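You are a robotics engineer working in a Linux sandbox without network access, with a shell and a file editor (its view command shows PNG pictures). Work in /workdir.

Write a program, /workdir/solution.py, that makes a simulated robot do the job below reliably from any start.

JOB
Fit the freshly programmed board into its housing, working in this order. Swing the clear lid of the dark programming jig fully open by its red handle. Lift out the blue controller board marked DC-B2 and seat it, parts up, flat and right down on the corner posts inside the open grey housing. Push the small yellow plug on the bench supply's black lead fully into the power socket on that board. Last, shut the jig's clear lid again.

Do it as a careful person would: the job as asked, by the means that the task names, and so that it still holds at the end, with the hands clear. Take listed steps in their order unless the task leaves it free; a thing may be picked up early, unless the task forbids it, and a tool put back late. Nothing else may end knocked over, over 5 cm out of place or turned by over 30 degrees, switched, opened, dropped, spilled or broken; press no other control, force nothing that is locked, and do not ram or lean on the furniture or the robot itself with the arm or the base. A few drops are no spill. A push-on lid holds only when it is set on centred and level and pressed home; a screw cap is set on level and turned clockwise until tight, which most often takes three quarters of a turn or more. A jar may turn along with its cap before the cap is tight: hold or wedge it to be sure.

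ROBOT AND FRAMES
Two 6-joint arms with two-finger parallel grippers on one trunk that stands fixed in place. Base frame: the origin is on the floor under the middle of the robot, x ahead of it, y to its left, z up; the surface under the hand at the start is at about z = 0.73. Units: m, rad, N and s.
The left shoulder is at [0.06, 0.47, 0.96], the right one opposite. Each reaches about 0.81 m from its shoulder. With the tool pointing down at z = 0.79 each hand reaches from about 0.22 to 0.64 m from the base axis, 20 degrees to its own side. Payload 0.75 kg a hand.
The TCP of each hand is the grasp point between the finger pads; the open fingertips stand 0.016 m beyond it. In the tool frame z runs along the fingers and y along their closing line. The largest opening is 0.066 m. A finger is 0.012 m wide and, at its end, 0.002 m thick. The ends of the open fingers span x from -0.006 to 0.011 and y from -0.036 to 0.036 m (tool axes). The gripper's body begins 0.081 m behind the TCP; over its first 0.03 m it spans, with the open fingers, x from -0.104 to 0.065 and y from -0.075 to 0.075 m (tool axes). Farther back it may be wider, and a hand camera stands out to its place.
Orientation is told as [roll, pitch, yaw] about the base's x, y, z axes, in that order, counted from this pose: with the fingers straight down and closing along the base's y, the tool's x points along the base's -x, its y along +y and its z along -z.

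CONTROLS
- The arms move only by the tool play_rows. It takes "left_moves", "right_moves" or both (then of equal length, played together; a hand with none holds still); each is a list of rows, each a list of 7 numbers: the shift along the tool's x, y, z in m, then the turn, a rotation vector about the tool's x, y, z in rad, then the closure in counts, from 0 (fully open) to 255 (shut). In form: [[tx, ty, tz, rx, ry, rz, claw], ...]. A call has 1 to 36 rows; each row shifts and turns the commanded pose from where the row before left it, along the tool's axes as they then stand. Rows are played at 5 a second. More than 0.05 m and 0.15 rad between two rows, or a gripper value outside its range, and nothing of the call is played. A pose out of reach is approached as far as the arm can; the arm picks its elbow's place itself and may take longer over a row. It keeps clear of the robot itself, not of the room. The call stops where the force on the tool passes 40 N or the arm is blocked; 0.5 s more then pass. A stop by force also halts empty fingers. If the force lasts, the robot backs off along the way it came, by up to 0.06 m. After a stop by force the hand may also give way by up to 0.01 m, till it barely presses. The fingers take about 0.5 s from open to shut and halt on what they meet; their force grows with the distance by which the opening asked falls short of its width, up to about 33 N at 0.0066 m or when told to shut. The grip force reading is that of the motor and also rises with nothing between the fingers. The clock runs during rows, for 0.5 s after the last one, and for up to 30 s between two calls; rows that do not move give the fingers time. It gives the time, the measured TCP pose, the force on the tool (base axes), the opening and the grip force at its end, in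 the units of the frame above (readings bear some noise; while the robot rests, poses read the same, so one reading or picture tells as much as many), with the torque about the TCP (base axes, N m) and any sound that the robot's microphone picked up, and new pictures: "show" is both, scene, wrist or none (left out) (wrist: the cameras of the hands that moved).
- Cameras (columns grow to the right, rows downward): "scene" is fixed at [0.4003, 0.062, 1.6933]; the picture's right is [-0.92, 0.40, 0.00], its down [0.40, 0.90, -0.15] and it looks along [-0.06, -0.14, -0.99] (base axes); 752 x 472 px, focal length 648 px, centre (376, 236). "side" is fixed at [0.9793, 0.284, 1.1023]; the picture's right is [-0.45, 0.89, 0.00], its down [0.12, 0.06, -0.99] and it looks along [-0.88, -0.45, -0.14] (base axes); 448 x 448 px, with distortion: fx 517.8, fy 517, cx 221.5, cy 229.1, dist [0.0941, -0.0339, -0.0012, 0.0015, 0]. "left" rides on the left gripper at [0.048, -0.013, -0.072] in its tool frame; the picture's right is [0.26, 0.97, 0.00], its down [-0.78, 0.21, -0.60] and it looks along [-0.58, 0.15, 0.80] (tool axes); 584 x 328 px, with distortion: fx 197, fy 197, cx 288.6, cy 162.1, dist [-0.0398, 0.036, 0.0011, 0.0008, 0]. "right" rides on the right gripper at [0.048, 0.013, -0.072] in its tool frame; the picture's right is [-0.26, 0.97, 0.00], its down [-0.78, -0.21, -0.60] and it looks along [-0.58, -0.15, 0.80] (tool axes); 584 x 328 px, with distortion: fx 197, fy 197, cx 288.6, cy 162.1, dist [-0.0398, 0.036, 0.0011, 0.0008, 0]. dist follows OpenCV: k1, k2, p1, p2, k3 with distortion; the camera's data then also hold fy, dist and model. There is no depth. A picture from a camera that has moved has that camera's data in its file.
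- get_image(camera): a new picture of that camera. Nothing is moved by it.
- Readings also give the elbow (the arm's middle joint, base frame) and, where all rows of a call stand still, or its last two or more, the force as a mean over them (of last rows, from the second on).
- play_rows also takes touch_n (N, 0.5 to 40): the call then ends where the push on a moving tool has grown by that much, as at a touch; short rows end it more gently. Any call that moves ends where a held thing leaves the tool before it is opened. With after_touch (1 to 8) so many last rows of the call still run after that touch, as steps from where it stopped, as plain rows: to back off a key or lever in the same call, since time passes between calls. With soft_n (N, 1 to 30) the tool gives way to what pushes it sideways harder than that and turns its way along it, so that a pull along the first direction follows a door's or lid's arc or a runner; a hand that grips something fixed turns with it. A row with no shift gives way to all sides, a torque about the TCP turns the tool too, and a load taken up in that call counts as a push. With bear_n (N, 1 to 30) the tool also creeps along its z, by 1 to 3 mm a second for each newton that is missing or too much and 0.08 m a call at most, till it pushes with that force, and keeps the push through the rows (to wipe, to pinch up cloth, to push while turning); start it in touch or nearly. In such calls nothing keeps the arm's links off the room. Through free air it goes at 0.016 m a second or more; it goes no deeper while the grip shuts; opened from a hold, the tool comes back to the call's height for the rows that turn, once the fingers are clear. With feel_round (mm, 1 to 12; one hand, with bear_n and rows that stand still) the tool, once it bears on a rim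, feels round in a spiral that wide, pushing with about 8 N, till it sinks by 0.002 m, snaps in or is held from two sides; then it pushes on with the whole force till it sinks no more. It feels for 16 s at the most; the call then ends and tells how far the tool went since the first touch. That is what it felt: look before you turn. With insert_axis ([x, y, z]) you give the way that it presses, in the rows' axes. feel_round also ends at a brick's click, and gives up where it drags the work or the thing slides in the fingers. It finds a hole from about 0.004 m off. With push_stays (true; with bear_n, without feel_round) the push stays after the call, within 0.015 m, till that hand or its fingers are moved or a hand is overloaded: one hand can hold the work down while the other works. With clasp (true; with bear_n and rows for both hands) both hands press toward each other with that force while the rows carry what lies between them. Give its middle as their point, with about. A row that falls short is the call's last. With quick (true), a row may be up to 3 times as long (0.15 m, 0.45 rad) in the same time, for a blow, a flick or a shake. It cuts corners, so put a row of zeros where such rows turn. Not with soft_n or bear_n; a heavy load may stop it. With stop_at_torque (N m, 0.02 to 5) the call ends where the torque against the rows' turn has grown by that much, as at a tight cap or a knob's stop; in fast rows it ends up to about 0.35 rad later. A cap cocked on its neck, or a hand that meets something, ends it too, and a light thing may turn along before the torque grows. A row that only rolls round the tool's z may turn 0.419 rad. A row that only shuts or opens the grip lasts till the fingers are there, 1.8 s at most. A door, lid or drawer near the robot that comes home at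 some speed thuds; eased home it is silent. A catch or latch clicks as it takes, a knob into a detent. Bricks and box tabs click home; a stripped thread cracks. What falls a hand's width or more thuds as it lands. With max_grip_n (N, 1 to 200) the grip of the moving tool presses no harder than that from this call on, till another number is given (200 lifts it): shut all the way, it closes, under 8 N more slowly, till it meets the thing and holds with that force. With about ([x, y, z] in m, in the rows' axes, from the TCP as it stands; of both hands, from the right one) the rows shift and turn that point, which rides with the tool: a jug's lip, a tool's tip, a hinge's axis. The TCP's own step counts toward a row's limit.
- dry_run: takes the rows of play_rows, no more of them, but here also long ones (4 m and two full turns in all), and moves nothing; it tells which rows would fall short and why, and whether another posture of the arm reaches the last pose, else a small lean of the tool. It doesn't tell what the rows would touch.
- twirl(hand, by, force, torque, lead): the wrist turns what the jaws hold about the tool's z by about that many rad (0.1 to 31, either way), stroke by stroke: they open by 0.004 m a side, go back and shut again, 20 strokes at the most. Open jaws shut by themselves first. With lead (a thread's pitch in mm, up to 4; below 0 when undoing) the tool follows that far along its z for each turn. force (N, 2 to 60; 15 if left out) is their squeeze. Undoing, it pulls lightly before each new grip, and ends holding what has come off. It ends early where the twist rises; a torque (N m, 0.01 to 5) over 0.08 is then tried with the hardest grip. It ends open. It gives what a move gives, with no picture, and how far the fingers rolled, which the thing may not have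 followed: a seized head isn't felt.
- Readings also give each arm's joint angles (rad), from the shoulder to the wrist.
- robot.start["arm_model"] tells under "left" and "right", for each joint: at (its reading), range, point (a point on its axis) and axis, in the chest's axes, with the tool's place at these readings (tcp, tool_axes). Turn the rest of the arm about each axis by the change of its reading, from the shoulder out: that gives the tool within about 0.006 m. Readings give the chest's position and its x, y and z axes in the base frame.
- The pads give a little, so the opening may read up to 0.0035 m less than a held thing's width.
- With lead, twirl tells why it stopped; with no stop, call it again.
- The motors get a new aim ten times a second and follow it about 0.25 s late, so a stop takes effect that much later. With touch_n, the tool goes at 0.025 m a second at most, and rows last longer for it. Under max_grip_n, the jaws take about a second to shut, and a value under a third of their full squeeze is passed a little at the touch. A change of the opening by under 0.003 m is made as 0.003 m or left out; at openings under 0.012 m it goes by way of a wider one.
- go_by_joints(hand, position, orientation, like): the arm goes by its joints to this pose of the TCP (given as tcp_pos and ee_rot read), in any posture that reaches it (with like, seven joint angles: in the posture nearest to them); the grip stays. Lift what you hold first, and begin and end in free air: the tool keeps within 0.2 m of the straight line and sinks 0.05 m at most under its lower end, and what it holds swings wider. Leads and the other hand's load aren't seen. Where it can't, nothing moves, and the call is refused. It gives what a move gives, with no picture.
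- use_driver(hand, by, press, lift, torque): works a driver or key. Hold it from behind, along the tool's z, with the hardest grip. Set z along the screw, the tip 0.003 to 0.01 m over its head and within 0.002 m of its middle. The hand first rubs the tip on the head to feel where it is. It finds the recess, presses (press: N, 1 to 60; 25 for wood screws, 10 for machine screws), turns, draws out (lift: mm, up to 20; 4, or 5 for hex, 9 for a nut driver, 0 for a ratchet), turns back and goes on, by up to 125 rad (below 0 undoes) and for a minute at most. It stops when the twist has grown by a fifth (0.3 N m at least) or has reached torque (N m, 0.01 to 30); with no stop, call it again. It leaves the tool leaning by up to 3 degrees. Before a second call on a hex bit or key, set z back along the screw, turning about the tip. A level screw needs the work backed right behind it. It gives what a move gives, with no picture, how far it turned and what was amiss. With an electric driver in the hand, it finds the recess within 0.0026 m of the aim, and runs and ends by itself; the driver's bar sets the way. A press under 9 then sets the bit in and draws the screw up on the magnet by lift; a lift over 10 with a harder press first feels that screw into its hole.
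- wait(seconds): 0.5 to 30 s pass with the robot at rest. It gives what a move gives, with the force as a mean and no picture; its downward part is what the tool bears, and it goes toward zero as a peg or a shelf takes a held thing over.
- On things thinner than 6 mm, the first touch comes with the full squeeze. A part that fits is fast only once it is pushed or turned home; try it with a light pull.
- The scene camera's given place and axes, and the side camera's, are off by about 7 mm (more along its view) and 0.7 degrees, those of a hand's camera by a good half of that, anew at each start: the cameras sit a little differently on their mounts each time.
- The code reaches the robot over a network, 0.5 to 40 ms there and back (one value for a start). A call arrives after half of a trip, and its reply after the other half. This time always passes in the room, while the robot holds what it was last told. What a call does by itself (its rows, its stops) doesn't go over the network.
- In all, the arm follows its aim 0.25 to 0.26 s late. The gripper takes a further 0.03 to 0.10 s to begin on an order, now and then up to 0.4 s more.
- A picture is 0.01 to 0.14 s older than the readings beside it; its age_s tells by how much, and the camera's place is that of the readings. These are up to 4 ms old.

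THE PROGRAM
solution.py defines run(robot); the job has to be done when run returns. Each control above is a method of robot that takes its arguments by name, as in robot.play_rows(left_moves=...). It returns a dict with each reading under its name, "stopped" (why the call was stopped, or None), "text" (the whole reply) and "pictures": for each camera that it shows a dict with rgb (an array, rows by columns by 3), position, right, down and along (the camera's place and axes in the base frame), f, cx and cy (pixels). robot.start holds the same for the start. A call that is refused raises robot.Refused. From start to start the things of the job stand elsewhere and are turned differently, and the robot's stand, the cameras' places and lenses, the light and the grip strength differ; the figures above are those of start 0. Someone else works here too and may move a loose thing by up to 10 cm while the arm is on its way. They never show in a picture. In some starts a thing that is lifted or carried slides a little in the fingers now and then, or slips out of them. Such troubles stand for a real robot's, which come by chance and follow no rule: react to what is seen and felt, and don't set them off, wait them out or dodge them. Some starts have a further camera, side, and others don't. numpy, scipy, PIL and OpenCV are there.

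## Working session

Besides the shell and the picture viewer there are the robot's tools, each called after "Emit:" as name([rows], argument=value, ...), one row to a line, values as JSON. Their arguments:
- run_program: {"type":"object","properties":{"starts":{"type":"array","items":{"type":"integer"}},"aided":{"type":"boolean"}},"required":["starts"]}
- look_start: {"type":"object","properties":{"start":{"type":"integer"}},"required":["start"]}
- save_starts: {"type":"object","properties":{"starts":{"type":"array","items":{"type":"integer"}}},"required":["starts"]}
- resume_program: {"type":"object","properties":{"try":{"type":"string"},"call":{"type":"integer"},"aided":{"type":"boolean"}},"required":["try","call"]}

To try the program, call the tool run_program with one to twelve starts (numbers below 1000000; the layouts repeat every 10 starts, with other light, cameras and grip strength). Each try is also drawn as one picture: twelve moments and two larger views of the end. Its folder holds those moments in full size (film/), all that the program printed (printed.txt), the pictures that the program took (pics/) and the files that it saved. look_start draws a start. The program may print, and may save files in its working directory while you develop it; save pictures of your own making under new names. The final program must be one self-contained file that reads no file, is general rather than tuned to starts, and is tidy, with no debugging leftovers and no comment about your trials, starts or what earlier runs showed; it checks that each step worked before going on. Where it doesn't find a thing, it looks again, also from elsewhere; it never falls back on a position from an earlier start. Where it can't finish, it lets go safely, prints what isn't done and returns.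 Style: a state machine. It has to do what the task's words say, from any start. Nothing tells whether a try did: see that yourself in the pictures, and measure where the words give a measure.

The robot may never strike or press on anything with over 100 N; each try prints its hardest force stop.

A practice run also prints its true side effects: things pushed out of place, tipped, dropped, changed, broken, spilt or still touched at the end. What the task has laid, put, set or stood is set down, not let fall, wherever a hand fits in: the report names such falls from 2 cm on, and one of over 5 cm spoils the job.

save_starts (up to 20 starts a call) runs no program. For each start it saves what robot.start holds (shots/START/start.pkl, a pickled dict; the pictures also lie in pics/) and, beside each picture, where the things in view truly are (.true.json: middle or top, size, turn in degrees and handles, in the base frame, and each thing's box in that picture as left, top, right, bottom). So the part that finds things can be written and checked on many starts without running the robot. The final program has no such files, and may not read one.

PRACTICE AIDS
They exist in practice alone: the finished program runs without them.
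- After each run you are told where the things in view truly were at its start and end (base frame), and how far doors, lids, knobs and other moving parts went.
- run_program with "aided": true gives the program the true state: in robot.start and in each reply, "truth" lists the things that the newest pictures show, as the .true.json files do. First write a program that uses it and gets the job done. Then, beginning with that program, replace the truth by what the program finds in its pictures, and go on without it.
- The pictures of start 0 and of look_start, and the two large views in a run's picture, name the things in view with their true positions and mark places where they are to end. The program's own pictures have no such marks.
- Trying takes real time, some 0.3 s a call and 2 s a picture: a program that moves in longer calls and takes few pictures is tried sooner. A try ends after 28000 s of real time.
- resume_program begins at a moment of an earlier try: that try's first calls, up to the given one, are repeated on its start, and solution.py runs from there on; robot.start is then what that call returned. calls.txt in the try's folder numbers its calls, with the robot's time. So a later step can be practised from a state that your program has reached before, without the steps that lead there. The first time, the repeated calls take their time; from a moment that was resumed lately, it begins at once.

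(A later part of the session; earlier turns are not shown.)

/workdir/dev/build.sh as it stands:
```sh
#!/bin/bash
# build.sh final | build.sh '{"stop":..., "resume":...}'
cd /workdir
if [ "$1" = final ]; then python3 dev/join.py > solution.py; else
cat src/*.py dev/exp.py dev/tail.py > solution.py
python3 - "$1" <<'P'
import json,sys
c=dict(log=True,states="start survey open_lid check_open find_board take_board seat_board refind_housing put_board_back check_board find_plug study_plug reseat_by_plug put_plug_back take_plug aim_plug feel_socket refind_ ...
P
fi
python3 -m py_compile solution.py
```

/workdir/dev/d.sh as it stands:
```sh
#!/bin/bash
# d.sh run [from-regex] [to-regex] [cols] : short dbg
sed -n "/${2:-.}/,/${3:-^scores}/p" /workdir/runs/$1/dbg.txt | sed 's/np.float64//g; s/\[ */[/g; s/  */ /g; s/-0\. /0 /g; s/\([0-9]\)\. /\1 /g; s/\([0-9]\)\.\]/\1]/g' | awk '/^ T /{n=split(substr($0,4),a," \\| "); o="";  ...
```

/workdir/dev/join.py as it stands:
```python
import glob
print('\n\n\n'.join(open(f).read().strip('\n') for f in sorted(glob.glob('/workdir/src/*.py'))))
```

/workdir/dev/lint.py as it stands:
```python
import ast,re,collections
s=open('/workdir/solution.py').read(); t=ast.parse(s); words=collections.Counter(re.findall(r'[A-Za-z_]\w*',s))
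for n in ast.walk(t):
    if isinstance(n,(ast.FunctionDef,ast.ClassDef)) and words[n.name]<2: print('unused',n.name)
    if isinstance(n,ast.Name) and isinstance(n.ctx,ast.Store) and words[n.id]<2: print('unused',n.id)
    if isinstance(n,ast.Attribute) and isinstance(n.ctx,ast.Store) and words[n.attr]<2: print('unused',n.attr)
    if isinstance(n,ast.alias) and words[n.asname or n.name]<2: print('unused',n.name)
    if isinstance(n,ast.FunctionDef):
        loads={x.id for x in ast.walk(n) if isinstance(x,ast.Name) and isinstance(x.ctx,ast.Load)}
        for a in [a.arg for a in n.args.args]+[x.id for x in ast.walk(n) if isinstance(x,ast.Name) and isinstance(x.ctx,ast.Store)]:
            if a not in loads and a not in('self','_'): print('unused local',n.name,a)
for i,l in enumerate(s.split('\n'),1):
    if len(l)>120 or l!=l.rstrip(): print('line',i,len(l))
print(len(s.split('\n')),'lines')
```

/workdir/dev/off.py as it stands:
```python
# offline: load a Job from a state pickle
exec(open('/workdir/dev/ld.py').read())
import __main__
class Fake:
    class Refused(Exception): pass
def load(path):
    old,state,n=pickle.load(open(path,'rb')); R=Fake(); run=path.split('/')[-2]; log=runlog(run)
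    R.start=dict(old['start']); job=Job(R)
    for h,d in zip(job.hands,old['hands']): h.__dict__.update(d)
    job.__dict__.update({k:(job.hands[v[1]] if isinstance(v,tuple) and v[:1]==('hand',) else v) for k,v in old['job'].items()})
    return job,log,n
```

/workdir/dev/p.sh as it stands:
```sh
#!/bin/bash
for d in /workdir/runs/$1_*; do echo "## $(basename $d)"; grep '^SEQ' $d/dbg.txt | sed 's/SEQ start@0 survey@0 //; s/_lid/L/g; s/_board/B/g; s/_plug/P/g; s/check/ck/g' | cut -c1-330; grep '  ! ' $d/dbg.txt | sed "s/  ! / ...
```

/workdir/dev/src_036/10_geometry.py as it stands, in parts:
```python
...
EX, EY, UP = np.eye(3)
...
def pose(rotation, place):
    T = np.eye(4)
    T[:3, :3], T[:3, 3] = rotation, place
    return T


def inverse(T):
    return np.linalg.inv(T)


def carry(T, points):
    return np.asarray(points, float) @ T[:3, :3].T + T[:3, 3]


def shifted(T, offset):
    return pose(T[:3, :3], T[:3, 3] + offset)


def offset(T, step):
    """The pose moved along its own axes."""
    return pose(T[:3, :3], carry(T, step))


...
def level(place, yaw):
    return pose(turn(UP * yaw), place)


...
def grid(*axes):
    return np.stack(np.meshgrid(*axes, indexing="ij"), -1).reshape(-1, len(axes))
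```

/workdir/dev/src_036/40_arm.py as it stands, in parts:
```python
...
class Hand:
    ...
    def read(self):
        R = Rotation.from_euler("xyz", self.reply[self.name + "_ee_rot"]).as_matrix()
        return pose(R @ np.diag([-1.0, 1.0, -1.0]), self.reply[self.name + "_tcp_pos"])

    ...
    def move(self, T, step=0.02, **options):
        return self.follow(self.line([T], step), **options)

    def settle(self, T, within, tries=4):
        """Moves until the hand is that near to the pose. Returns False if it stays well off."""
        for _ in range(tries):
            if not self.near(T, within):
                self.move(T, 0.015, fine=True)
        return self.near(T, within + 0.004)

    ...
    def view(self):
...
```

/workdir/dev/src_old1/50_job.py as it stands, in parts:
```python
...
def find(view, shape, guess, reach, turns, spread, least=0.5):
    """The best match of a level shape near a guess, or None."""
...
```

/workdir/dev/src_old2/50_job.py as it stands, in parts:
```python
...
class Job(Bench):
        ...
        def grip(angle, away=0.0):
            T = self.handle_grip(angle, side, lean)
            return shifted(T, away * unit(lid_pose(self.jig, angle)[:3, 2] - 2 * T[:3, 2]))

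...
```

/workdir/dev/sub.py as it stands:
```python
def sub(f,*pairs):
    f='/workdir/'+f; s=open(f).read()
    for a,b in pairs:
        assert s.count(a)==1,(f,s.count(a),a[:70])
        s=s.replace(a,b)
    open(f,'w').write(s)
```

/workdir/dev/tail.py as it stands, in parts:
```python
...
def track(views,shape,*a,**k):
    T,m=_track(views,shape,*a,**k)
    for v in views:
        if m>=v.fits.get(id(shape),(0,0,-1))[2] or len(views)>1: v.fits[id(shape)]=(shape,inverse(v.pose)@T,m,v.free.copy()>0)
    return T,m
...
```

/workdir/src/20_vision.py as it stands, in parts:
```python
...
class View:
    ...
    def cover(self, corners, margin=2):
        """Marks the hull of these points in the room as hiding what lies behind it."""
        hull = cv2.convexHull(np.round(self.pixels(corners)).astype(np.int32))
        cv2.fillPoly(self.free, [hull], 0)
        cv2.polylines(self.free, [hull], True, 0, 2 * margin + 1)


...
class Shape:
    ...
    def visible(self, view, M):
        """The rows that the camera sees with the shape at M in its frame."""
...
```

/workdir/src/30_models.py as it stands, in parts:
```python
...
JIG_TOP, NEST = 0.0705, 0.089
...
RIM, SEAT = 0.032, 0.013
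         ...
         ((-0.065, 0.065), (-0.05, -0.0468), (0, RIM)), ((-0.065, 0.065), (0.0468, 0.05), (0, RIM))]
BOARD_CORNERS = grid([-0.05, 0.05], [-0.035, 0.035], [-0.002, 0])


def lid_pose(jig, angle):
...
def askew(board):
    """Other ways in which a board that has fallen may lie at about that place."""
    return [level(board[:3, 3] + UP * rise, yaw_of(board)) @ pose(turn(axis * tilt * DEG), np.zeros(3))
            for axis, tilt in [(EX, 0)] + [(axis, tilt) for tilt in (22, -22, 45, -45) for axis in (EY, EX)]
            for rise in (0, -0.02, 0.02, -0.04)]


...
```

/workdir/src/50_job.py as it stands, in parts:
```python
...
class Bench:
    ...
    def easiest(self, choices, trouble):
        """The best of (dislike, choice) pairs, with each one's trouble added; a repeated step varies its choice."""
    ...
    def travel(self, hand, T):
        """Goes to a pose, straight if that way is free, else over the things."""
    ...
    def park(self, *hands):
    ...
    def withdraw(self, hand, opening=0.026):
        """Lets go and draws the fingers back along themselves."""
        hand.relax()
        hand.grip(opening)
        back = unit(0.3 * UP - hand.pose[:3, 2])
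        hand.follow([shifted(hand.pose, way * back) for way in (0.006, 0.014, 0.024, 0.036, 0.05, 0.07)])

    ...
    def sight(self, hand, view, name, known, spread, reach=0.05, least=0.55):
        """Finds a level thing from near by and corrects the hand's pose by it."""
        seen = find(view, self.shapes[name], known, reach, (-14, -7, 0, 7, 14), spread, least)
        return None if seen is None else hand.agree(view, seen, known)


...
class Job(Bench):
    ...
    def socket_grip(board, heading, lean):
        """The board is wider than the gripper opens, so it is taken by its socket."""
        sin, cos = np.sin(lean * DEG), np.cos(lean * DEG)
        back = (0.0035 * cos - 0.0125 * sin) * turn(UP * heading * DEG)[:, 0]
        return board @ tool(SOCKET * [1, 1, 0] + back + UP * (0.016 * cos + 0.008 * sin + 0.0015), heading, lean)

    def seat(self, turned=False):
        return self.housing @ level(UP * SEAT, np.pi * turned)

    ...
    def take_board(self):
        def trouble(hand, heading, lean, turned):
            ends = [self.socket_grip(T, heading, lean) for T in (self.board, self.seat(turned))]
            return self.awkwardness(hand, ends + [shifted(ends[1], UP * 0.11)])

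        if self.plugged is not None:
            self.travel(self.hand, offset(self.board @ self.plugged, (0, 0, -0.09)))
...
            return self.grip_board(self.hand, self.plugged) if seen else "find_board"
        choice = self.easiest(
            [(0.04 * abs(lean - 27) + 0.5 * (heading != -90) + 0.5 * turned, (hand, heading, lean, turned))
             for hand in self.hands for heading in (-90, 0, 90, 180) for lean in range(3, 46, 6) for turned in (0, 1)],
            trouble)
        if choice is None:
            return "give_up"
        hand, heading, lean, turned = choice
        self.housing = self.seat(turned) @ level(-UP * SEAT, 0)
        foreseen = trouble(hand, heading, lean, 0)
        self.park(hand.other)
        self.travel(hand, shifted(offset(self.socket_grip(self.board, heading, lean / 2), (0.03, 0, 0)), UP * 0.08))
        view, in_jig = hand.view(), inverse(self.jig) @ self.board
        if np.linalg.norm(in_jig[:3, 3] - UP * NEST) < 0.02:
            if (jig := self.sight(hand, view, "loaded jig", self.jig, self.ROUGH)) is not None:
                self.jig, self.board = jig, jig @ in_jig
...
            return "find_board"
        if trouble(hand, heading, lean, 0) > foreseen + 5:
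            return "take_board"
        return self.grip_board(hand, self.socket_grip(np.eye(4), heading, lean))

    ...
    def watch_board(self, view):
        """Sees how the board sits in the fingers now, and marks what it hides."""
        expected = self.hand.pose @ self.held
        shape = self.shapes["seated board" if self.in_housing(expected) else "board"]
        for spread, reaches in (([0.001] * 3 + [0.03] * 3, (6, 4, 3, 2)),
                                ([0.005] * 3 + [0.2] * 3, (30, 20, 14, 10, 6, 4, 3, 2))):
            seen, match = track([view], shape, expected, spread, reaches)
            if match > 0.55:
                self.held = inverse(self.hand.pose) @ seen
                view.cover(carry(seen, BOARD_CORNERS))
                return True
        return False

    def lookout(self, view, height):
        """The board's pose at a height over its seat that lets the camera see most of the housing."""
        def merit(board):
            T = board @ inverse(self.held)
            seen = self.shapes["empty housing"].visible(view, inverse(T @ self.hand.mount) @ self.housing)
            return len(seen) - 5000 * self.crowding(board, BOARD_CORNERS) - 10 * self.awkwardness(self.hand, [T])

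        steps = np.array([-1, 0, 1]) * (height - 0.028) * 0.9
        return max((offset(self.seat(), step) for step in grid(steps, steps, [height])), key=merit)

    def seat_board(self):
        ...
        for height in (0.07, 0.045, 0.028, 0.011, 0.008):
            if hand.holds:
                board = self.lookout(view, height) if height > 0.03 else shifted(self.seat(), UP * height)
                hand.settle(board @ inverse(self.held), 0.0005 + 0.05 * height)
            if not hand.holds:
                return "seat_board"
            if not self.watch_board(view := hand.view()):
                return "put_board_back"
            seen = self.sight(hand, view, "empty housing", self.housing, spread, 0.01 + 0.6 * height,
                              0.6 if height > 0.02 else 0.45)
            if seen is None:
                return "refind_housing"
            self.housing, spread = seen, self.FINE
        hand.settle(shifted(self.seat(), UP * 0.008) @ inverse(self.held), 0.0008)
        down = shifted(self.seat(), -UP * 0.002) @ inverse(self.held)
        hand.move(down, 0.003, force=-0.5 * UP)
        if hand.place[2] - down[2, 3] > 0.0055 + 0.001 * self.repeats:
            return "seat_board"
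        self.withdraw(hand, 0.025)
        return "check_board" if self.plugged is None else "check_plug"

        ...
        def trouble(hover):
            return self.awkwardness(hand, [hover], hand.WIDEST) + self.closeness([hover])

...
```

View /workdir/view/a.png

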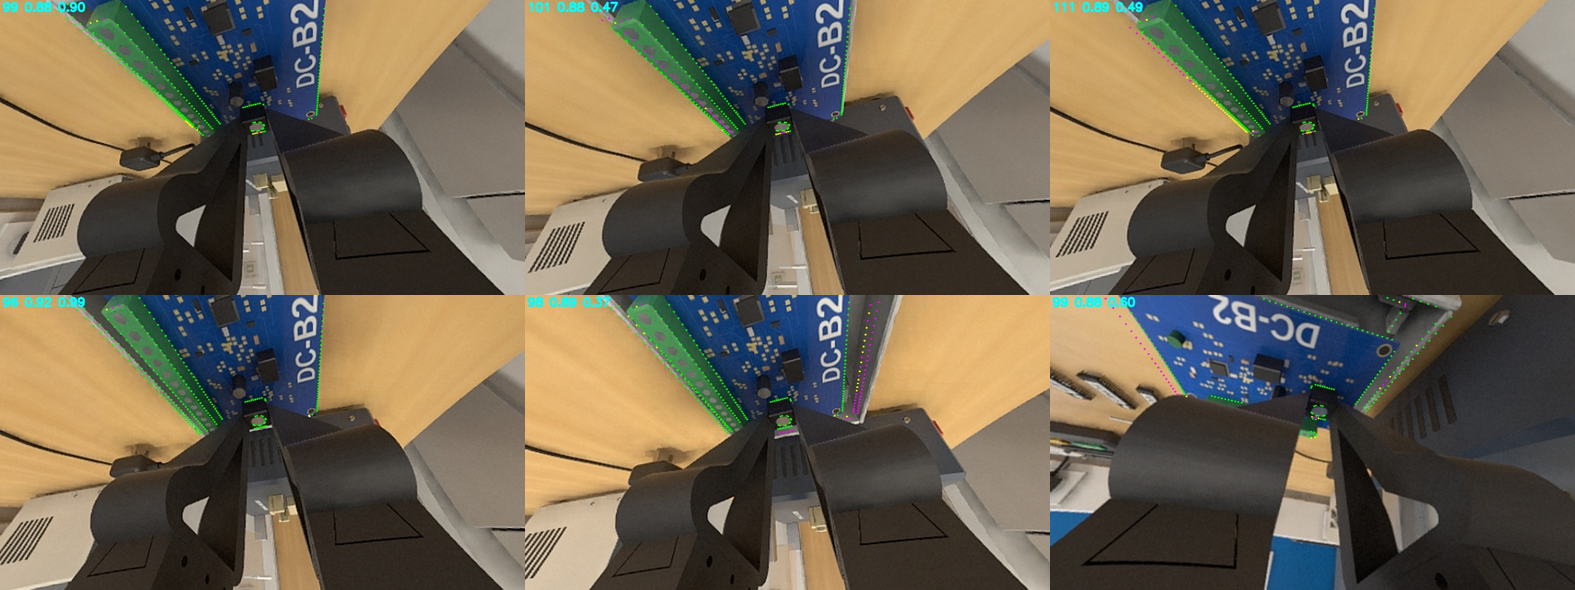

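```bash
cd /workdir && cat > /tmp/lk.py <<'EOF'
exec(open('dev/off.py').read())
HULL=np.vstack([BOARD_CORNERS,grid([-.035,.035],[-.0335],[.0098])])
for f in ['043_start430/st_64','043_start431/st_63','043_start431/st_90','043_start433/st_60','043_start436/st_62','043_start436/st_90','043_start438/st_88','043_start439/st_94']:
    job,log,n=load(f'runs/{f}_seat_board.pkl'); hand=job.hand; raw=pickle.load(open(f'runs/{f.split("/")[0]}/log.pkl','rb'))['log']
    m,c,kw,r=raw[n]
    class R:
        def get_image(s,camera): hand.reply=log[m]; return r
    hand.robot=R(); view=hand.view(); job.watch_board(view); view.cover(carry(hand.pose@job.held,HULL))
    cnt=lambda b:len(job.shapes['empty housing'].visible(view,inverse(b@inverse(job.held)@hand.mount)@job.housing))
    o=[]
    for h,s in((.07,.038),(.07,.06),(.07,.08),(.045,.015),(.028,0),(.011,0),(.008,0)):
        st=np.array([-1,0,1])*s; best=max(grid(st,st,[h]),key=lambda d:cnt(offset(job.seat(),d))); o.append(f"{h}:{cnt(offset(job.seat(),best))}{(best[:2]*1e3).round().astype(int) if s else ''}")
    print(f[4:],hand.name,*o)
EOF
python3 /tmp/lk.py
```

```text
start430/st_64 left 0.07:155[-38  38] 0.07:131[-60   0] 0.07:152[-80   0] 0.045:108[-15  15] 0.028:83 0.011:133 0.008:113
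start431/st_63 left 0.07:86[-38   0] 0.07:128[-60   0] 0.07:160[-80   0] 0.045:70[-15   0] 0.028:70 0.011:92 0.008:90
start431/st_90 left 0.07:86[-38  38] 0.07:126[-60   0] 0.07:156[-80   0] 0.045:69[-15   0] 0.028:69 0.011:92 0.008:90
start433/st_60 left 0.07:166[-38  38] 0.07:155[-60   0] 0.07:188[-80   0] 0.045:117[-15  15] 0.028:93 0.011:139 0.008:105
start436/st_62 left 0.07:153[-38  38] 0.07:161[-60  60] 0.07:180[-80   0] 0.045:114[-15  15] 0.028:83 0.011:99 0.008:96
start436/st_90 left 0.07:157[-38  38] 0.07:170[-60  60] 0.07:180[-80   0] 0.045:116[-15  15] 0.028:86 0.011:98 0.008:86
start438/st_88 right 0.07:85[-38  38] 0.07:142[-60 -60] 0.07:183[-80 -80] 0.045:70[-15  15] 0.028:79 0.011:110 0.008:111
start439/st_94 right 0.07:80[-38 -38] 0.07:130[-60 -60] 0.07:181[-80 -80] 0.045:63[-15 -15] 0.028:50 0.011:111 0.008:114
```

```bash
cd /workdir && python3 - <<'EOF'
exec(open('dev/sub.py').read())
sub('src/30_models.py',
('''BOARD_CORNERS = grid([-0.05, 0.05], [-0.035, 0.035], [-0.002, 0])
''','''BOARD_CORNERS = grid([-0.05, 0.05], [-0.035, 0.035], [-0.002, 0])
BOARD_HULL = np.vstack([BOARD_CORNERS, grid([-0.035, 0.035], [-0.0335], [0.0098])])
'''))
sub('src/50_job.py',
('view.cover(carry(seen, BOARD_CORNERS))','view.cover(carry(seen, BOARD_HULL))'),
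('(height - 0.028) * 0.9','(height - 0.028) * (0.9 + 0.25 * self.repeats)'),
('''            seen = self.sight(hand, view, "empty housing", self.housing, spread, 0.01 + 0.6 * height,
                              0.6 if height > 0.02 else 0.45)
            if seen is None:
                return "refind_housing"
            self.housing, spread = seen, self.FINE
''','''            seen = self.sight(hand, view, "empty housing", self.housing, spread, 0.01 + 0.6 * height, 0.6)
            if seen is not None:
                self.housing, spread = seen, self.FINE
            elif spread is self.ROUGH:
                return "refind_housing"
'''),
('''            [(0.04 * abs(lean - 27) + 0.5 * (heading != -90) + 0.5 * turned, (hand, heading, lean, turned))
             for hand in self.hands for heading in (-90, 0, 90, 180) for lean in range(3, 46, 6) for turned in (0, 1)],
            trouble)
''','''            [(0.04 * abs(lean - 27) + blind + 0.5 * turned, (hand, heading, lean, turned))
             for heading, blind in ((-90, 0), (90, 1), (0, 3), (180, 3))
             for hand in self.hands for lean in range(3, 46, 6) for turned in (0, 1)], trouble)
'''),
('''        if trouble(hand, heading, lean, 0) > foreseen + 5:
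''','''        if np.linalg.norm(self.board[:3, 3] - self.housing[:3, 3]) < 0.08:
            view.cover(carry(self.board, BOARD_HULL))
            from_hand = inverse(hand.pose) @ self.board
            if (housing := self.sight(hand, view, "housing", self.housing, self.ROUGH, least=0.7)) is not None:
                self.housing, self.board = housing, hand.pose @ from_hand
        if trouble(hand, heading, lean, 0) > foreseen + 3:
'''))
EOF
sed -n '/def take_board/,/def sight_board/p' src/50_job.py; grep -n -A12 '^def finger_cloud' src/30_models.py; grep -n -B1 -A8 '^FINGER\|^GRIPPER_CLOUD' src/30_models.py | head -40
```

```text
    def take_board(self):
        def trouble(hand, heading, lean, turned):
            ends = [self.socket_grip(T, heading, lean) for T in (self.board, self.seat(turned))]
            return self.awkwardness(hand, ends + [shifted(ends[1], UP * 0.11)])

        if self.plugged is not None:
            self.travel(self.hand, offset(self.board @ self.plugged, (0, 0, -0.09)))
            seen = self.sight_board(self.hand.view(), first=True)
            return self.grip_board(self.hand, self.plugged) if seen else "find_board"
        choice = self.easiest(
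            [(0.04 * abs(lean - 27) + blind + 0.5 * turned, (hand, heading, lean, turned))
             for heading, blind in ((-90, 0), (90, 1), (0, 3), (180, 3))
             for hand in self.hands for lean in range(3, 46, 6) for turned in (0, 1)], trouble)
        if choice is None:
            return "give_up"
        hand, heading, lean, turned = choice
        self.housing = self.seat(turned) @ level(-UP * SEAT, 0)
        foreseen = trouble(hand, heading, lean, 0)
        self.park(hand.other)
        self.travel(hand, shifted(offset(self.socket_grip(self.board, heading, lean / 2), (0.03, 0, 0)), UP * 0.08))
        view, in_jig = hand.view(), inverse(self.jig) @ self.board
        if np.linalg.norm(in_jig[:3, 3] - UP * NEST) < 0.02:
            if (jig := self.sight(hand, view, "loaded jig", self.jig, self.ROUGH)) is not None:
                self.jig, self.board = jig, jig @ in_jig
        if not self.sight_board(view, first=True):
            return "find_board"
        if np.linalg.norm(self.board[:3, 3] - self.housing[:3, 3]) < 0.08:
            view.cover(carry(self.board, BOARD_HULL))
            from_hand = inverse(hand.pose) @ self.board
            if (housing := self.sight(hand, view, "housing", self.housing, self.ROUGH, least=0.7)) is not None:
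                self.housing, self.board = housing, hand.pose @ from_hand
        if trouble(hand, heading, lean, 0) > foreseen + 3:
            return "take_board"
        return self.grip_board(hand, self.socket_grip(np.eye(4), heading, lean))

    def sight_board(self, view, first=False):
94:def finger_cloud(openings):
95-    """Points on the outside of the fingers at these openings, in the tool's frame."""
96-    blade = [(x0 + share * x1, 0.001 + 0.024 * share, 0.016 - 0.061 * share)
97-             for share in np.linspace(0, 1, 9) for x0, x1 in ((0.008, 0.013), (0.0035, -0.005), (-0.001, -0.023))]
98-    return np.vstack([finger_points(blade, side, opening) for side in (-1, 1) for opening in openings])
99-
100-
101-def finger_gap(points, opening, shut_to):
102-    """How far points in the tool's frame stay from fingers that come in along themselves and then shut so far."""
103-    x, y, back = points[:, 0], abs(points[:, 1]), 0.016 - points[:, 2]
104-    out = np.array([-back, x - 0.008 - 0.22 * back, -x - 0.001 - 0.37 * back,
105-                    shut_to / 2 - y, y - opening / 2 - 0.001 - 0.4 * back])
106-    return np.linalg.norm(np.maximum(out, 0), axis=0) + np.minimum(out.max(0), 0)
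109-# Points on the gripper's body and camera, in the tool's frame.
110:GRIPPER_CLOUD = np.vstack([grid([-0.025, 0.025], np.linspace(-0.075, 0.075, 9), [-0.081, -0.111]),
111-                           grid([-0.104, -0.08, -0.055], np.linspace(-0.03, 0.03, 4), [-0.081, -0.111]),
112-                           grid([0.045, 0.065], np.linspace(-0.035, 0.035, 4), [-0.075, -0.105])])
113-
114-
115-def block(shape, xs, ys, zs, tone):
116-    """A box of one tone: its foot where a wall faces the camera, its top edge elsewhere."""
117-    shape.rectangle(xs, ys, zs[0], tone, walls=1)
118-    shape.rectangle(xs, ys, zs[1], tone, walls=-1)
```

```bash
cd /workdir && python3 - <<'EOF'
import re
s=open('src/50_job.py').read()
a=s.index('        if self.plugged is not None:\n            self.travel(self.hand, offset(self.board @ self.plugged')
b=s.index('        for spread, reaches in (([0.001] * 3')
new='''        if self.plugged is not None:
            self.travel(self.hand, offset(self.board @ self.plugged, (0, 0, -0.09)))
            return self.grip_board(self.hand, self.plugged) if self.spot_board(self.hand) else "find_board"
        choice = self.easiest(
            [(0.04 * abs(lean - 27) + blind + 0.5 * turned, (hand, heading, lean, turned))
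             for heading, blind in ((-90, 0), (90, 1), (0, 3), (180, 3))
             for hand in self.hands for lean in range(3, 46, 6) for turned in (0, 1)], trouble)
        if choice is None:
            return "give_up"
        hand, heading, lean, turned = choice
        self.housing = self.seat(turned) @ level(-UP * SEAT, 0)
        foreseen = trouble(hand, heading, lean, 0)
        self.park(hand.other)
        self.travel(hand, shifted(offset(self.socket_grip(self.board, heading, lean / 2), (0.03, 0, 0)), UP * 0.08))
        if not self.spot_board(hand):
            return "find_board"
        if trouble(hand, heading, lean, 0) > foreseen + 3:
            return "take_board"
        return self.grip_board(hand, self.socket_grip(np.eye(4), heading, lean))

    def board_shape_at(self, board):
        """In the housing, the walls hide some of the board."""
        inside = (abs(carry(inverse(self.seat()), board[:3, 3])) < 0.018).all()
        return self.shapes["seated board" if inside else "board"]

    def spot_board(self, hand):
        """Finds the board from above, however it lies, and corrects the hand's pose by what it lies on."""
        view, in_jig = hand.view(), inverse(self.jig) @ self.board
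        if np.linalg.norm(in_jig[:3, 3] - UP * NEST) < 0.02:
            if (jig := self.sight(hand, view, "loaded jig", self.jig, self.ROUGH)) is not None:
                self.jig, self.board = jig, jig @ in_jig
        seen = find(view, self.board_shape_at(self.board), self.board, 0.05, (-10, 0, 10), self.LOOSE,
                    0.68 - 0.04 * self.repeats, askew(self.board))
        if seen is None:
            return False
        from_hand = inverse(hand.pose) @ seen
        if np.linalg.norm(seen[:3, 3] - self.housing[:3, 3]) < 0.08:
            view.cover(carry(seen, BOARD_HULL))
            if (housing := self.sight(hand, view, "housing", self.housing, self.ROUGH, least=0.7)) is not None:
                self.housing = housing
        self.board = hand.pose @ from_hand
        return True

    def grip_board(self, hand, grip):
        """Closes in on a grip, which is given in the board's frame, and lifts the board."""
        hand.grip(0.025)
        for height in (0.035, 0.014, 0.0, 0.0):
            there = hand.settle(shifted(self.board @ grip, UP * height), 0.0012 + 0.06 * height)
            seen = find(hand.view(), self.board_shape_at(self.board), self.board, 0.02, (-10, 0, 10), self.FINE, 0.5)
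            if seen is None or not there:
                self.withdraw(hand)
                return "find_board"
            self.board = seen
        self.hand, self.source, self.held = hand, self.board, inverse(hand.pose) @ self.board
        hand.grip(0)
        if hand.holds:
            hand.move(shifted(hand.pose, UP * 0.03), 0.006)
        return "seat_board"

    def watch_board(self, view):
        """Sees how the board sits in the fingers now, and marks what it hides."""
        expected = self.hand.pose @ self.held
'''
s=s[:a]+new+s[b:]
s=s.replace('seen, match = track([view], shape, expected, spread, reaches)','seen, match = track([view], self.board_shape_at(expected), expected, spread, reaches)')
open('src/50_job.py','w').write(s)
EOF
grep -n 'in_housing\|sight_board' src/*.py dev/tail.py dev/exp.py; for d in runs/03[48]_* runs/04[0-3]_*; do grep -A2 -m1 '^== take_board' $d/dbg.txt | grep choice | sed 's/ *choice //; s/\] .*/]/'; done | sort | uniq -c; dev/build.sh final && python3 dev/lint.py
```

```text
     20 ['left', -90, 27, 0]
     14 ['left', -90, 33, 0]
      4 ['left', -90, 39, 0]
      1 ['right', -90, 21, 1]
      1 ['right', 0, 27, 0]
1657 lines
```

```bash
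cd /workdir && dev/build.sh '{"key":"c","dropboard":[[2,0.22],[2,0.33],[2,0.45],[2,0.52],[2,0.6],[2,0.68]],"stop":"find_plug"}'; dev/d.sh 042_start422 '== open_lid' '== check_open' | grep 'F\[\| !' | tail -14 | cut -c1-140
```

```text
27 r at [469.4 91.9 877.1] miss [-1.5 -0.5 -5 ] 1.0 F[0 0 7] read [-0.9 -1.3 -12.8] w7.5 s0.554
28 r at [470.3 92.9 879.8] miss [-2.4 -1.5 -7.7] 1.3 F[0 0 8.5] read [-9.3 -16.6 -15 ] w7.5 s0.554
29 r at [471.2 93.2 882.3] miss [-3.3 -1.8 -10.2] 1.7 F[0 0 10] read [1.8 -0.8 -15.3] w7.4 s0.554
30 r at [472.9 93.8 885.4] miss [-5 -2.4 -13.3] 2.2 F[0 0 11.5] read [-0.4 -1.4 -17.3] w7.4 s0.555
31 r at [477.9 85.9 912.5] miss [7.3 -4.1 8.5] 1.1 F[0.4 -0.4 0.8] read [-5.6 1.1 -9.4] w7.4 s0.557
32 r at [491.5 72.1 939.9] miss [3.8 -3.2 4.7] 0.8 F[0.5 -0.5 0.7] read [14.5 21.9 -6.1] w7.0 s0.555
33 r at [508.6 54.4 961.9] miss [5.2 -4 3.7] 1.9 F[0.6 -0.6 0.5] read [-4.9 3.8 -7.6] w7.0 s0.557
 ! 34 play_rows stopped in row 7 (right hand): the force on the tool passed its limit at 40 N (the readings are from after the sto
34 r at [519.5 43.1 971.6] miss [15 -14 8.3] 3.9 F[0.7 -0.7 0.3] read [-9 -8.6 -1.4] w7.2 s0.554
35 l at [487.8 139.6 813.3] miss [1.2 -2.4 0.1] 2.5 F[0 0 -8] read [2.4 -1.9 18.6] w0.0 s0.400
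36 r at [538.9 24.8 983.1] miss [8 -8.3 1.7] 2.6 F[0.7 -0.7 0.2] read [11.1 17.3 -5.5] w8.5 s0.540
37 r at [565.1 0 988.7] miss [2.8 -3.4 -0.1] 1.9 F[0.7 -0.7 0 ] read [-5 1 5.7] w9.9 s0.538
38 r at [593.2 -27.4 985 ] miss [0.7 -0.7 -0.8] 2.2 F[0.7 -0.7 -0.3] read [-8.2 -3.1 6.6] w10.6 s0.535
39 r at [595 -27.3 985.4] miss [7 -8.7 -4 ] 1.7 F[0.7 -0.7 -0.3] read [-6.5 3.1 7.7] w10.4 s0.535
```

Emit:
run_program(starts=[440,442,443,446,448,449], aided=true)

```text
start 440: the program ran to its end; ended at 243 s after 123 calls; force stops 0; side effects: none; picture: runs/044_start440/film.png
truly, at the start (base frame, m): programming jig lid middle [0.487, 0.036, 0.843], turned to -0.0 degrees (shut 0.0, open 95.0); controller board middle [0.484, 0.039, 0.823], turned -135.0 degrees; controller housing top [0.375, -0.12, 0.741], turned -135.0 degrees; supply lead plug middle [0.441, -0.17, 0.748], turned -67.0 degrees; programming jig power button middle [0.367, 0.038, 0.758], slid to -0.0 (shut 0.0, open 0.002); firmware dial middle [0.396, 0.078, 0.76], turned to 0.0 degrees (shut 0.0, open 90.0); controller housing middle [0.375, -0.12, 0.746], turned -135.0 degrees; jig test key middle [0.45, 0.121, 0.75], slid to -0.0 (shut 0.0, open 0.002); programming jig middle [0.491, 0.032, 0.788], turned -135.0 degrees; memory chip middle [0.365, -0.314, 0.734], turned -138.0 degrees; memory chip middle [0.333, -0.346, 0.734], turned -135.0 degrees; jig program key middle [0.477, 0.148, 0.75], slid to -0.0 (shut 0.0, open 0.002); memory chip middle [0.301, -0.378, 0.734], turned -132.0 degrees; programming jig plug middle [0.558, -0.163, 0.751], turned -135.0 degrees; housing cover middle [0.12, -0.262, 0.734], turned -135.0 degrees; terminal screwdriver middle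 [0.409, -0.381, 0.738], turned -140.0 degrees
truly, at the end (base frame, m): programming jig lid middle [0.546, -0.023, 0.918], turned to 95.0 degrees (shut 0.0, open 95.0); controller board middle [0.375, -0.119, 0.747], turned -135.0 degrees; controller housing top [0.374, -0.12, 0.741], turned -135.0 degrees; supply lead plug middle [0.441, -0.17, 0.748], turned -67.0 degrees; controller housing middle [0.374, -0.12, 0.746], turned -135.0 degrees; memory chip middle [0.365, -0.314, 0.734], turned -138.0 degrees; programming jig cord middle [0.536, -0.094, 0.746]; programming jig power button middle [0.367, 0.04, 0.758], slid to -0.0 (shut 0.0, open 0.002); programming jig plug middle [0.558, -0.163, 0.751], turned -135.0 degrees; memory chip middle [0.333, -0.346, 0.734], turned -135.0 degrees; jig spring pins middle [0.484, 0.04, 0.814], slid to -0.0 (shut 0.0, open 0.001); programming jig middle [0.491, 0.033, 0.788], turned -135.0 degrees; terminal screwdriver middle [0.409, -0.381, 0.738], turned -140.0 degrees; firmware dial middle [0.396, 0.08, 0.76], turned to 0.0 degrees (shut 0.0, open 90.0); memory chip middle [0.301, -0.378, 0.734], turned -132.0 degrees; supply lead middle [0.623, -0.155, 0.739]
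truly, parts that move: programming jig lid turns from 0 (shut) to 95 (open) degrees: -0 at the start, -0 to 95 on the way, 95 at the end; programming jig power button slides from 0 (shut) to 2 (open) mm: -0 at the start, -0 to -0 on the way, -0 at the end; firmware dial turns from 0 (shut) to 90 (open) degrees: 0 at the start, 0 to 0 on the way, 0 at the end; jig test key slides from 0 (shut) to 2 (open) mm: -0 at the start, -0 to -0 on the way, -0 at the end; jig program key slides from 0 (shut) to 2 (open) mm: -0 at the start, -0 to -0 on the way, -0 at the end; chip erase key slides from 0 (shut) to 2 (open) mm: -0 at the start, -0 to -0 on the way, -0 at the end; chip write key slides from 0 (shut) to 2 (open) mm: -0 at the start, -0 to -0 on the way, -0 at the end; chip socket lever turns from 0 (shut) to 85 (open) degrees: 85 at the start, 85 to 85 on the way, 85 at the end

start 442: the program ran to its end; ended at 235 s after 119 calls; force stops 0; side effects: none; picture: runs/044_start442/film.png
truly, at the start (base frame, m): programming jig lid middle [0.522, 0.072, 0.843], turned to -0.0 degrees (shut 0.0, open 95.0); controller board middle [0.52, 0.074, 0.823], turned -135.0 degrees; controller housing top [0.41, -0.085, 0.741], turned -135.0 degrees; supply lead plug middle [0.542, -0.17, 0.748], turned -1.0 degrees; firmware dial middle [0.431, 0.114, 0.76], turned to 0.0 degrees (shut 0.0, open 90.0); programming jig power button middle [0.403, 0.074, 0.758], slid to -0.0 (shut 0.0, open 0.002); controller housing middle [0.41, -0.085, 0.746], turned -135.0 degrees; jig test key middle [0.485, 0.157, 0.75], slid to -0.0 (shut 0.0, open 0.002); housing cover middle [0.156, -0.226, 0.734], turned -135.0 degrees; jig program key middle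 [0.512, 0.184, 0.75], slid to -0.0 (shut 0.0, open 0.002); programming jig middle [0.527, 0.067, 0.788], turned -135.0 degrees; memory chip middle [0.4, -0.279, 0.734], turned -138.0 degrees; memory chip middle [0.368, -0.31, 0.734], turned -135.0 degrees; memory chip middle [0.337, -0.342, 0.734], turned -132.0 degrees; lithium cell middle [0.219, -0.393, 0.739], turned -131.0 degrees
truly, at the end (base frame, m): programming jig lid middle [0.581, 0.013, 0.918], turned to 95.0 degrees (shut 0.0, open 95.0); controller board middle [0.41, -0.085, 0.747], turned -134.0 degrees; controller housing top [0.41, -0.085, 0.741], turned -135.0 degrees; supply lead plug middle [0.542, -0.17, 0.748], turned -1.0 degrees; controller housing middle [0.41, -0.085, 0.746], turned -135.0 degrees; jig spring pins middle [0.52, 0.077, 0.814], slid to -0.0 (shut 0.0, open 0.001); firmware dial middle [0.432, 0.118, 0.76], turned to 0.0 degrees (shut 0.0, open 90.0); programming jig cord middle [0.571, -0.058, 0.744]; programming jig middle [0.527, 0.07, 0.788], turned -136.0 degrees; memory chip middle [0.4, -0.279, 0.734], turned -138.0 degrees; programming jig plug middle [0.593, -0.127, 0.751], turned -135.0 degrees; memory chip middle [0.368, -0.31, 0.734], turned -135.0 degrees; terminal screwdriver middle [0.444, -0.345, 0.738], turned -140.0 degrees; housing cover middle [0.156, -0.226, 0.734], turned -135.0 degrees; memory chip middle [0.337, -0.342, 0.734], turned -132.0 degrees; supply lead middle [0.687, -0.125, 0.739]
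truly, parts that move: programming jig lid turns from 0 (shut) to 95 (open) degrees: -0 at the start, -0 to 95 on the way, 95 at the end; firmware dial turns from 0 (shut) to 90 (open) degrees: 0 at the start, 0 to 0 on the way, 0 at the end; programming jig power button slides from 0 (shut) to 2 (open) mm: -0 at the start, -0 to -0 on the way, -0 at the end; jig test key slides from 0 (shut) to 2 (open) mm: -0 at the start, -0 to -0 on the way, -0 at the end; jig program key slides from 0 (shut) to 2 (open) mm: -0 at the start, -0 to -0 on the way, -0 at the end; chip erase key slides from 0 (shut) to 2 (open) mm: -0 at the start, -0 to -0 on the way, -0 at the end; charger start key slides from 0 (shut) to 2 (open) mm: -0 at the start, -0 to -0 on the way, -0 at the end; chip write key slides from 0 (shut) to 2 (open) mm: -0 at the start, -0 to -0 on the way, -0 at the end

start 443: the program ran to its end; ended at 212 s after 112 calls; force stops 0; side effects: none; picture: runs/044_start443/film.png
truly, at the start (base frame, m): programming jig lid middle [0.452, 0.001, 0.843], turned to -0.0 degrees (shut 0.0, open 95.0); controller board middle [0.449, 0.004, 0.823], turned -135.0 degrees; controller housing top [0.339, -0.156, 0.741], turned -135.0 degrees; supply lead plug middle [0.44, -0.271, 0.748], turned -122.0 degrees; jig spring pins middle [0.449, 0.004, 0.813], slid to 0.0012 (shut 0.0, open 0.001); firmware dial middle [0.36, 0.043, 0.76], turned to 0.0 degrees (shut 0.0, open 90.0); programming jig power button middle [0.332, 0.003, 0.758], slid to -0.0 (shut 0.0, open 0.002); controller housing middle [0.339, -0.156, 0.746], turned -135.0 degrees; jig test key middle [0.415, 0.086, 0.75], slid to -0.0 (shut 0.0, open 0.002); programming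 jig middle [0.456, -0.004, 0.788], turned -135.0 degrees; jig program key middle [0.442, 0.113, 0.75], slid to -0.0 (shut 0.0, open 0.002); memory chip middle [0.33, -0.349, 0.734], turned -138.0 degrees; programming jig plug middle [0.523, -0.198, 0.751], turned -135.0 degrees; programming jig cord middle [0.501, -0.129, 0.746]; memory chip middle [0.298, -0.381, 0.734], turned -135.0 degrees; terminal screwdriver middle [0.373, -0.416, 0.738], turned -140.0 degrees
truly, at the end (base frame, m): programming jig lid middle [0.511, -0.059, 0.918], turned to 95.0 degrees (shut 0.0, open 95.0); controller board middle [0.34, -0.155, 0.747], turned -134.0 degrees; controller housing top [0.339, -0.156, 0.741], turned -135.0 degrees; supply lead plug middle [0.44, -0.271, 0.748], turned -122.0 degrees; controller housing middle [0.339, -0.156, 0.746], turned -135.0 degrees; jig spring pins middle [0.449, 0.004, 0.814], slid to -0.0 (shut 0.0, open 0.001); firmware dial middle [0.36, 0.044, 0.76], turned to 0.0 degrees (shut 0.0, open 90.0); programming jig cord middle [0.501, -0.129, 0.746]; programming jig middle [0.456, -0.003, 0.788], turned -135.0 degrees; memory chip middle [0.33, -0.349, 0.734], turned -138.0 degrees; programming jig plug middle [0.523, -0.198, 0.751], turned -135.0 degrees; memory chip middle [0.298, -0.381, 0.734], turned -135.0 degrees; terminal screwdriver middle [0.373, -0.416, 0.738], turned -140.0 degrees; housing cover middle [0.085, -0.297, 0.734], turned -135.0 degrees; memory chip middle [0.266, -0.413, 0.734], turned -132.0 degrees; supply lead middle [0.59, -0.198, 0.738]
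truly, parts that move: programming jig lid turns from 0 (shut) to 95 (open) degrees: -0 at the start, -0 to 95 on the way, 95 at the end; jig spring pins slides from 0 (shut) to 1 (open) mm: 1.2 at the start, -0 to 1.2 on the way, -0 at the end; firmware dial turns from 0 (shut) to 90 (open) degrees: 0 at the start, 0 to 0 on the way, 0 at the end; programming jig power button slides from 0 (shut) to 2 (open) mm: -0 at the start, -0 to -0 on the way, -0 at the end; jig test key slides from 0 (shut) to 2 (open) mm: -0 at the start, -0 to -0 on the way, -0 at the end; jig program key slides from 0 (shut) to 2 (open) mm: -0 at the start, -0 to -0 on the way, -0 at the end; chip write key slides from 0 (shut) to 2 (open) mm: -0 at the start, -0 to -0 on the way, -0 at the end; chip erase key slides from 0 (shut) to 2 (open) mm: -0 at the start, -0 to -0 on the way, -0 at the end

start 446: the program ran to its end; ended at 242 s after 119 calls; force stops 0; side effects: none; picture: runs/044_start446/film.png
truly, at the start (base frame, m): programming jig lid middle [0.558, 0.036, 0.843], turned to -0.0 degrees (shut 0.0, open 95.0); controller board middle [0.555, 0.039, 0.823], turned -135.0 degrees; controller housing top [0.446, -0.12, 0.741], turned -135.0 degrees; supply lead plug middle [0.558, -0.238, 0.748], turned -11.0 degrees; controller housing middle [0.446, -0.12, 0.746], turned -135.0 degrees; housing cover middle [0.191, -0.262, 0.734], turned -135.0 degrees; programming jig power button middle [0.438, 0.039, 0.758], slid to -0.0 (shut 0.0, open 0.002); firmware dial middle [0.466, 0.078, 0.76], turned to 0.0 degrees (shut 0.0, open 90.0); memory chip middle [0.436, -0.314, 0.734], turned -138.0 degrees
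truly, at the end (base frame, m): programming jig lid middle [0.618, -0.021, 0.918], turned to 95.0 degrees (shut 0.0, open 95.0); controller board middle [0.446, -0.119, 0.747], turned -135.0 degrees; controller housing top [0.445, -0.12, 0.741], turned -135.0 degrees; supply lead plug middle [0.558, -0.238, 0.748], turned -11.0 degrees; controller housing middle [0.445, -0.12, 0.746], turned -135.0 degrees; programming jig power button middle [0.439, 0.044, 0.758], slid to -0.0 (shut 0.0, open 0.002); jig spring pins middle [0.556, 0.042, 0.814], slid to -0.0 (shut 0.0, open 0.001); firmware dial middle [0.468, 0.083, 0.76], turned to 0.0 degrees (shut 0.0, open 90.0); programming jig middle [0.563, 0.035, 0.788], turned -136.0 degrees; programming jig cord middle [0.607, -0.092, 0.745]; memory chip middle [0.436, -0.314, 0.734], turned -138.0 degrees; programming jig plug middle [0.628, -0.162, 0.751], turned -136.0 degrees; memory chip middle [0.404, -0.346, 0.734], turned -135.0 degrees; housing cover middle [0.191, -0.262, 0.734], turned -135.0 degrees; terminal screwdriver middle [0.48, -0.381, 0.738], turned -140.0 degrees; memory chip middle [0.372, -0.378, 0.734], turned -132.0 degrees
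truly, parts that move: programming jig lid turns from 0 (shut) to 95 (open) degrees: -0 at the start, -0 to 95 on the way, 95 at the end; programming jig power button slides from 0 (shut) to 2 (open) mm: -0 at the start, -0 to -0 on the way, -0 at the end; firmware dial turns from 0 (shut) to 90 (open) degrees: 0 at the start, 0 to 0 on the way, 0 at the end; chip erase key slides from 0 (shut) to 2 (open) mm: -0 at the start, -0 to -0 on the way, -0 at the end; charger start key slides from 0 (shut) to 2 (open) mm: -0 at the start, -0 to -0 on the way, -0 at the end; chip write key slides from 0 (shut) to 2 (open) mm: -0 at the start, -0 to -0 on the way, -0 at the end; jig test key slides from 0 (shut) to 2 (open) mm: -0 at the start, -0 to -0 on the way, -0 at the end; jig program key slides from 0 (shut) to 2 (open) mm: -0 at the start, -0 to -0 on the way, -0 at the end

start 448: the program ran to its end; ended at 228 s after 114 calls; force stops 0; side effects: none; picture: runs/044_start448/film.png
truly, at the start (base frame, m): programming jig lid middle [0.487, 0.036, 0.843], turned to -0.0 degrees (shut 0.0, open 95.0); controller board middle [0.484, 0.039, 0.823], turned -135.0 degrees; controller housing top [0.375, -0.12, 0.741], turned -135.0 degrees; supply lead plug middle [0.417, -0.246, 0.748], turned -105.0 degrees; programming jig power button middle [0.367, 0.038, 0.758], slid to -0.0 (shut 0.0, open 0.002); firmware dial middle [0.396, 0.078, 0.76], turned to 0.0 degrees (shut 0.0, open 90.0); controller housing middle [0.375, -0.12, 0.746], turned -135.0 degrees; jig test key middle [0.45, 0.121, 0.75], slid to -0.0 (shut 0.0, open 0.002); programming jig middle [0.491, 0.032, 0.788], turned -135.0 degrees; jig program key middle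 [0.477, 0.148, 0.75], slid to -0.0 (shut 0.0, open 0.002); housing cover middle [0.12, -0.262, 0.734], turned -135.0 degrees; memory chip middle [0.365, -0.314, 0.734], turned -138.0 degrees; memory chip middle [0.333, -0.346, 0.734], turned -135.0 degrees; memory chip middle [0.301, -0.378, 0.734], turned -132.0 degrees; programming jig cord middle [0.536, -0.094, 0.745]; programming jig plug middle [0.558, -0.163, 0.751], turned -135.0 degrees
truly, at the end (base frame, m): programming jig lid middle [0.546, -0.023, 0.918], turned to 95.0 degrees (shut 0.0, open 95.0); controller board middle [0.375, -0.119, 0.747], turned -135.0 degrees; controller housing top [0.374, -0.12, 0.741], turned -135.0 degrees; supply lead plug middle [0.417, -0.246, 0.748], turned -105.0 degrees; controller housing middle [0.374, -0.12, 0.746], turned -135.0 degrees; memory chip middle [0.365, -0.314, 0.734], turned -138.0 degrees; programming jig cord middle [0.535, -0.094, 0.745]; programming jig plug middle [0.558, -0.163, 0.751], turned -135.0 degrees; memory chip middle [0.333, -0.346, 0.734], turned -135.0 degrees; jig spring pins middle [0.484, 0.04, 0.814], slid to -0.0 (shut 0.0, open 0.001); programming jig middle [0.491, 0.032, 0.788], turned -135.0 degrees; terminal screwdriver middle [0.409, -0.381, 0.738], turned -140.0 degrees; firmware dial middle [0.396, 0.079, 0.76], turned to 0.0 degrees (shut 0.0, open 90.0); memory chip middle [0.301, -0.378, 0.734], turned -132.0 degrees; supply lead middle [0.615, -0.179, 0.74]; housing cover middle [0.12, -0.262, 0.734], turned -135.0 degrees
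truly, parts that move: programming jig lid turns from 0 (shut) to 95 (open) degrees: -0 at the start, -0 to 95 on the way, 95 at the end; programming jig power button slides from 0 (shut) to 2 (open) mm: -0 at the start, -0 to -0 on the way, -0 at the end; firmware dial turns from 0 (shut) to 90 (open) degrees: 0 at the start, 0 to 0 on the way, 0 at the end; jig test key slides from 0 (shut) to 2 (open) mm: -0 at the start, -0 to -0 on the way, -0 at the end; jig program key slides from 0 (shut) to 2 (open) mm: -0 at the start, -0 to -0 on the way, -0 at the end; chip erase key slides from 0 (shut) to 2 (open) mm: -0 at the start, -0 to -0 on the way, -0 at the end; chip write key slides from 0 (shut) to 2 (open) mm: -0 at the start, -0 to -0 on the way, -0 at the end; chip socket lever turns from 0 (shut) to 85 (open) degrees: 85 at the start, 85 to 85 on the way, 85 at the end

start 449: the program ran to its end; ended at 216 s after 113 calls; force stops 0; side effects: none; picture: runs/044_start449/film.png
truly, at the start (base frame, m): programming jig lid middle [0.522, 0.072, 0.843], turned to -0.0 degrees (shut 0.0, open 95.0); controller board middle [0.52, 0.074, 0.823], turned -135.0 degrees; controller housing top [0.41, -0.085, 0.741], turned -135.0 degrees; supply lead plug middle [0.412, -0.236, 0.748], turned -61.0 degrees; firmware dial middle [0.431, 0.114, 0.76], turned to 0.0 degrees (shut 0.0, open 90.0); programming jig power button middle [0.403, 0.074, 0.758], slid to -0.0 (shut 0.0, open 0.002); controller housing middle [0.41, -0.085, 0.746], turned -135.0 degrees; jig test key middle [0.485, 0.157, 0.75], slid to -0.0 (shut 0.0, open 0.002); housing cover middle [0.156, -0.226, 0.734], turned -135.0 degrees; jig program key middle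 [0.512, 0.184, 0.75], slid to -0.0 (shut 0.0, open 0.002); programming jig middle [0.527, 0.067, 0.788], turned -135.0 degrees; memory chip middle [0.4, -0.279, 0.734], turned -138.0 degrees; memory chip middle [0.368, -0.31, 0.734], turned -135.0 degrees; memory chip middle [0.337, -0.342, 0.734], turned -132.0 degrees
truly, at the end (base frame, m): programming jig lid middle [0.582, 0.012, 0.918], turned to 95.0 degrees (shut 0.0, open 95.0); controller board middle [0.409, -0.083, 0.747], turned -136.0 degrees; controller housing top [0.409, -0.085, 0.741], turned -135.0 degrees; supply lead plug middle [0.412, -0.236, 0.748], turned -61.0 degrees; controller housing middle [0.409, -0.085, 0.746], turned -135.0 degrees; programming jig power button middle [0.403, 0.075, 0.758], slid to -0.0 (shut 0.0, open 0.002); jig spring pins middle [0.52, 0.075, 0.814], slid to -0.0 (shut 0.0, open 0.001); firmware dial middle [0.431, 0.115, 0.76], turned to 0.0 degrees (shut 0.0, open 90.0); programming jig middle [0.527, 0.068, 0.788], turned -135.0 degrees; programming jig cord middle [0.572, -0.058, 0.746]; memory chip middle [0.4, -0.279, 0.734], turned -138.0 degrees; programming jig plug middle [0.594, -0.127, 0.751], turned -135.0 degrees; memory chip middle [0.368, -0.31, 0.734], turned -135.0 degrees; supply lead middle [0.631, -0.138, 0.74]; terminal screwdriver middle [0.444, -0.345, 0.738], turned -140.0 degrees; housing cover middle [0.156, -0.226, 0.734], turned -135.0 degrees
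truly, parts that move: programming jig lid turns from 0 (shut) to 95 (open) degrees: -0 at the start, -0 to 95 on the way, 95 at the end; firmware dial turns from 0 (shut) to 90 (open) degrees: 0 at the start, 0 to 0 on the way, 0 at the end; programming jig power button slides from 0 (shut) to 2 (open) mm: -0 at the start, -0 to -0 on the way, -0 at the end; jig test key slides from 0 (shut) to 2 (open) mm: -0 at the start, -0 to -0 on the way, -0 at the end; jig program key slides from 0 (shut) to 2 (open) mm: -0 at the start, -0 to -0 on the way, -0 at the end; chip erase key slides from 0 (shut) to 2 (open) mm: -0 at the start, -0 to -0 on the way, -0 at the end; charger start key slides from 0 (shut) to 2 (open) mm: -0 at the start, -0 to -0 on the way, -0 at the end; chip write key slides from 0 (shut) to 2 (open) mm: -0 at the start, -0 to -0 on the way, -0 at the end
```

```bash
cd /workdir && dev/p.sh 044
```

```text
## 044_start440
openL@4 ck_open@43 takeB@49 seatB@63 seatB@69 findB@72 takeB@76 seatB@92 ckB@117 findP@122
DROP [2, 0.68] board [-148.1 1.7 114. ] y0.3 t0.9;

END board [-1.4 0. 1. ] t 0 plug [-19.4 -80.7 1. ] t 0 done 2 453s
## 044_start442
openL@4 ck_open@39 takeB@45 seatB@60 seatB@66 findB@69 takeB@73 takeB@75 seatB@90 ckB@113 findP@118
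DROP [2, 0.45] board [-103.8 -2.5 116.2] y0.2 t1.2;

END board [0. 0. 1.] t 0 plug [ 0.6 -152. 1. ] t 0 done 2 435s
## 044_start443
openL@4 ck_open@40 takeB@46 seatB@60 seatB@66 findB@69 takeB@73 seatB@89 ckB@106 findP@111
DROP [2, 0.6] board [-139. 5. 113.1] y-0.5 t0.5;

END board [-1.4 0. 1. ] t 0 plug [ -44. -150.5 1. ] t 0 done 2 410s
## 044_start446
openL@4 ck_open@40 takeB@46 seatB@62 seatB@68 findB@71 takeB@75 seatB@88 ckB@113 findP@118
DROP [2, 0.22] board [-56.6 -0.2 109.6] y-0.2 t0.6;

END board [-1.4 0. 1. ] t 0 plug [ -34.9 -161.3 1. ] t 0 done 2 445s
## 044_start448
openL@4 ck_open@42 takeB@48 seatB@63 seatB@69 findB@72 takeB@76 seatB@90 ckB@108 findP@113
DROP [2, 0.52] board [-120.3 1.8 112.3] y0.0 t0.3;

END board [-1.4 0. 1. ] t 0 plug [ -90.1 -117.5 1. ] t 0 done 2 438s
## 044_start449
openL@4 ck_open@39 takeB@45 seatB@59 seatB@65 findB@68 takeB@74 seatB@87 ckB@107 findP@112
DROP [2, 0.33] board [-75.1 0.6 112.5] y-0.7 t0.6;

END board [-1.4 -1.4 1. ] t 0 plug [-134.1 -110.1 1. ] t 0 done 2 415s
```

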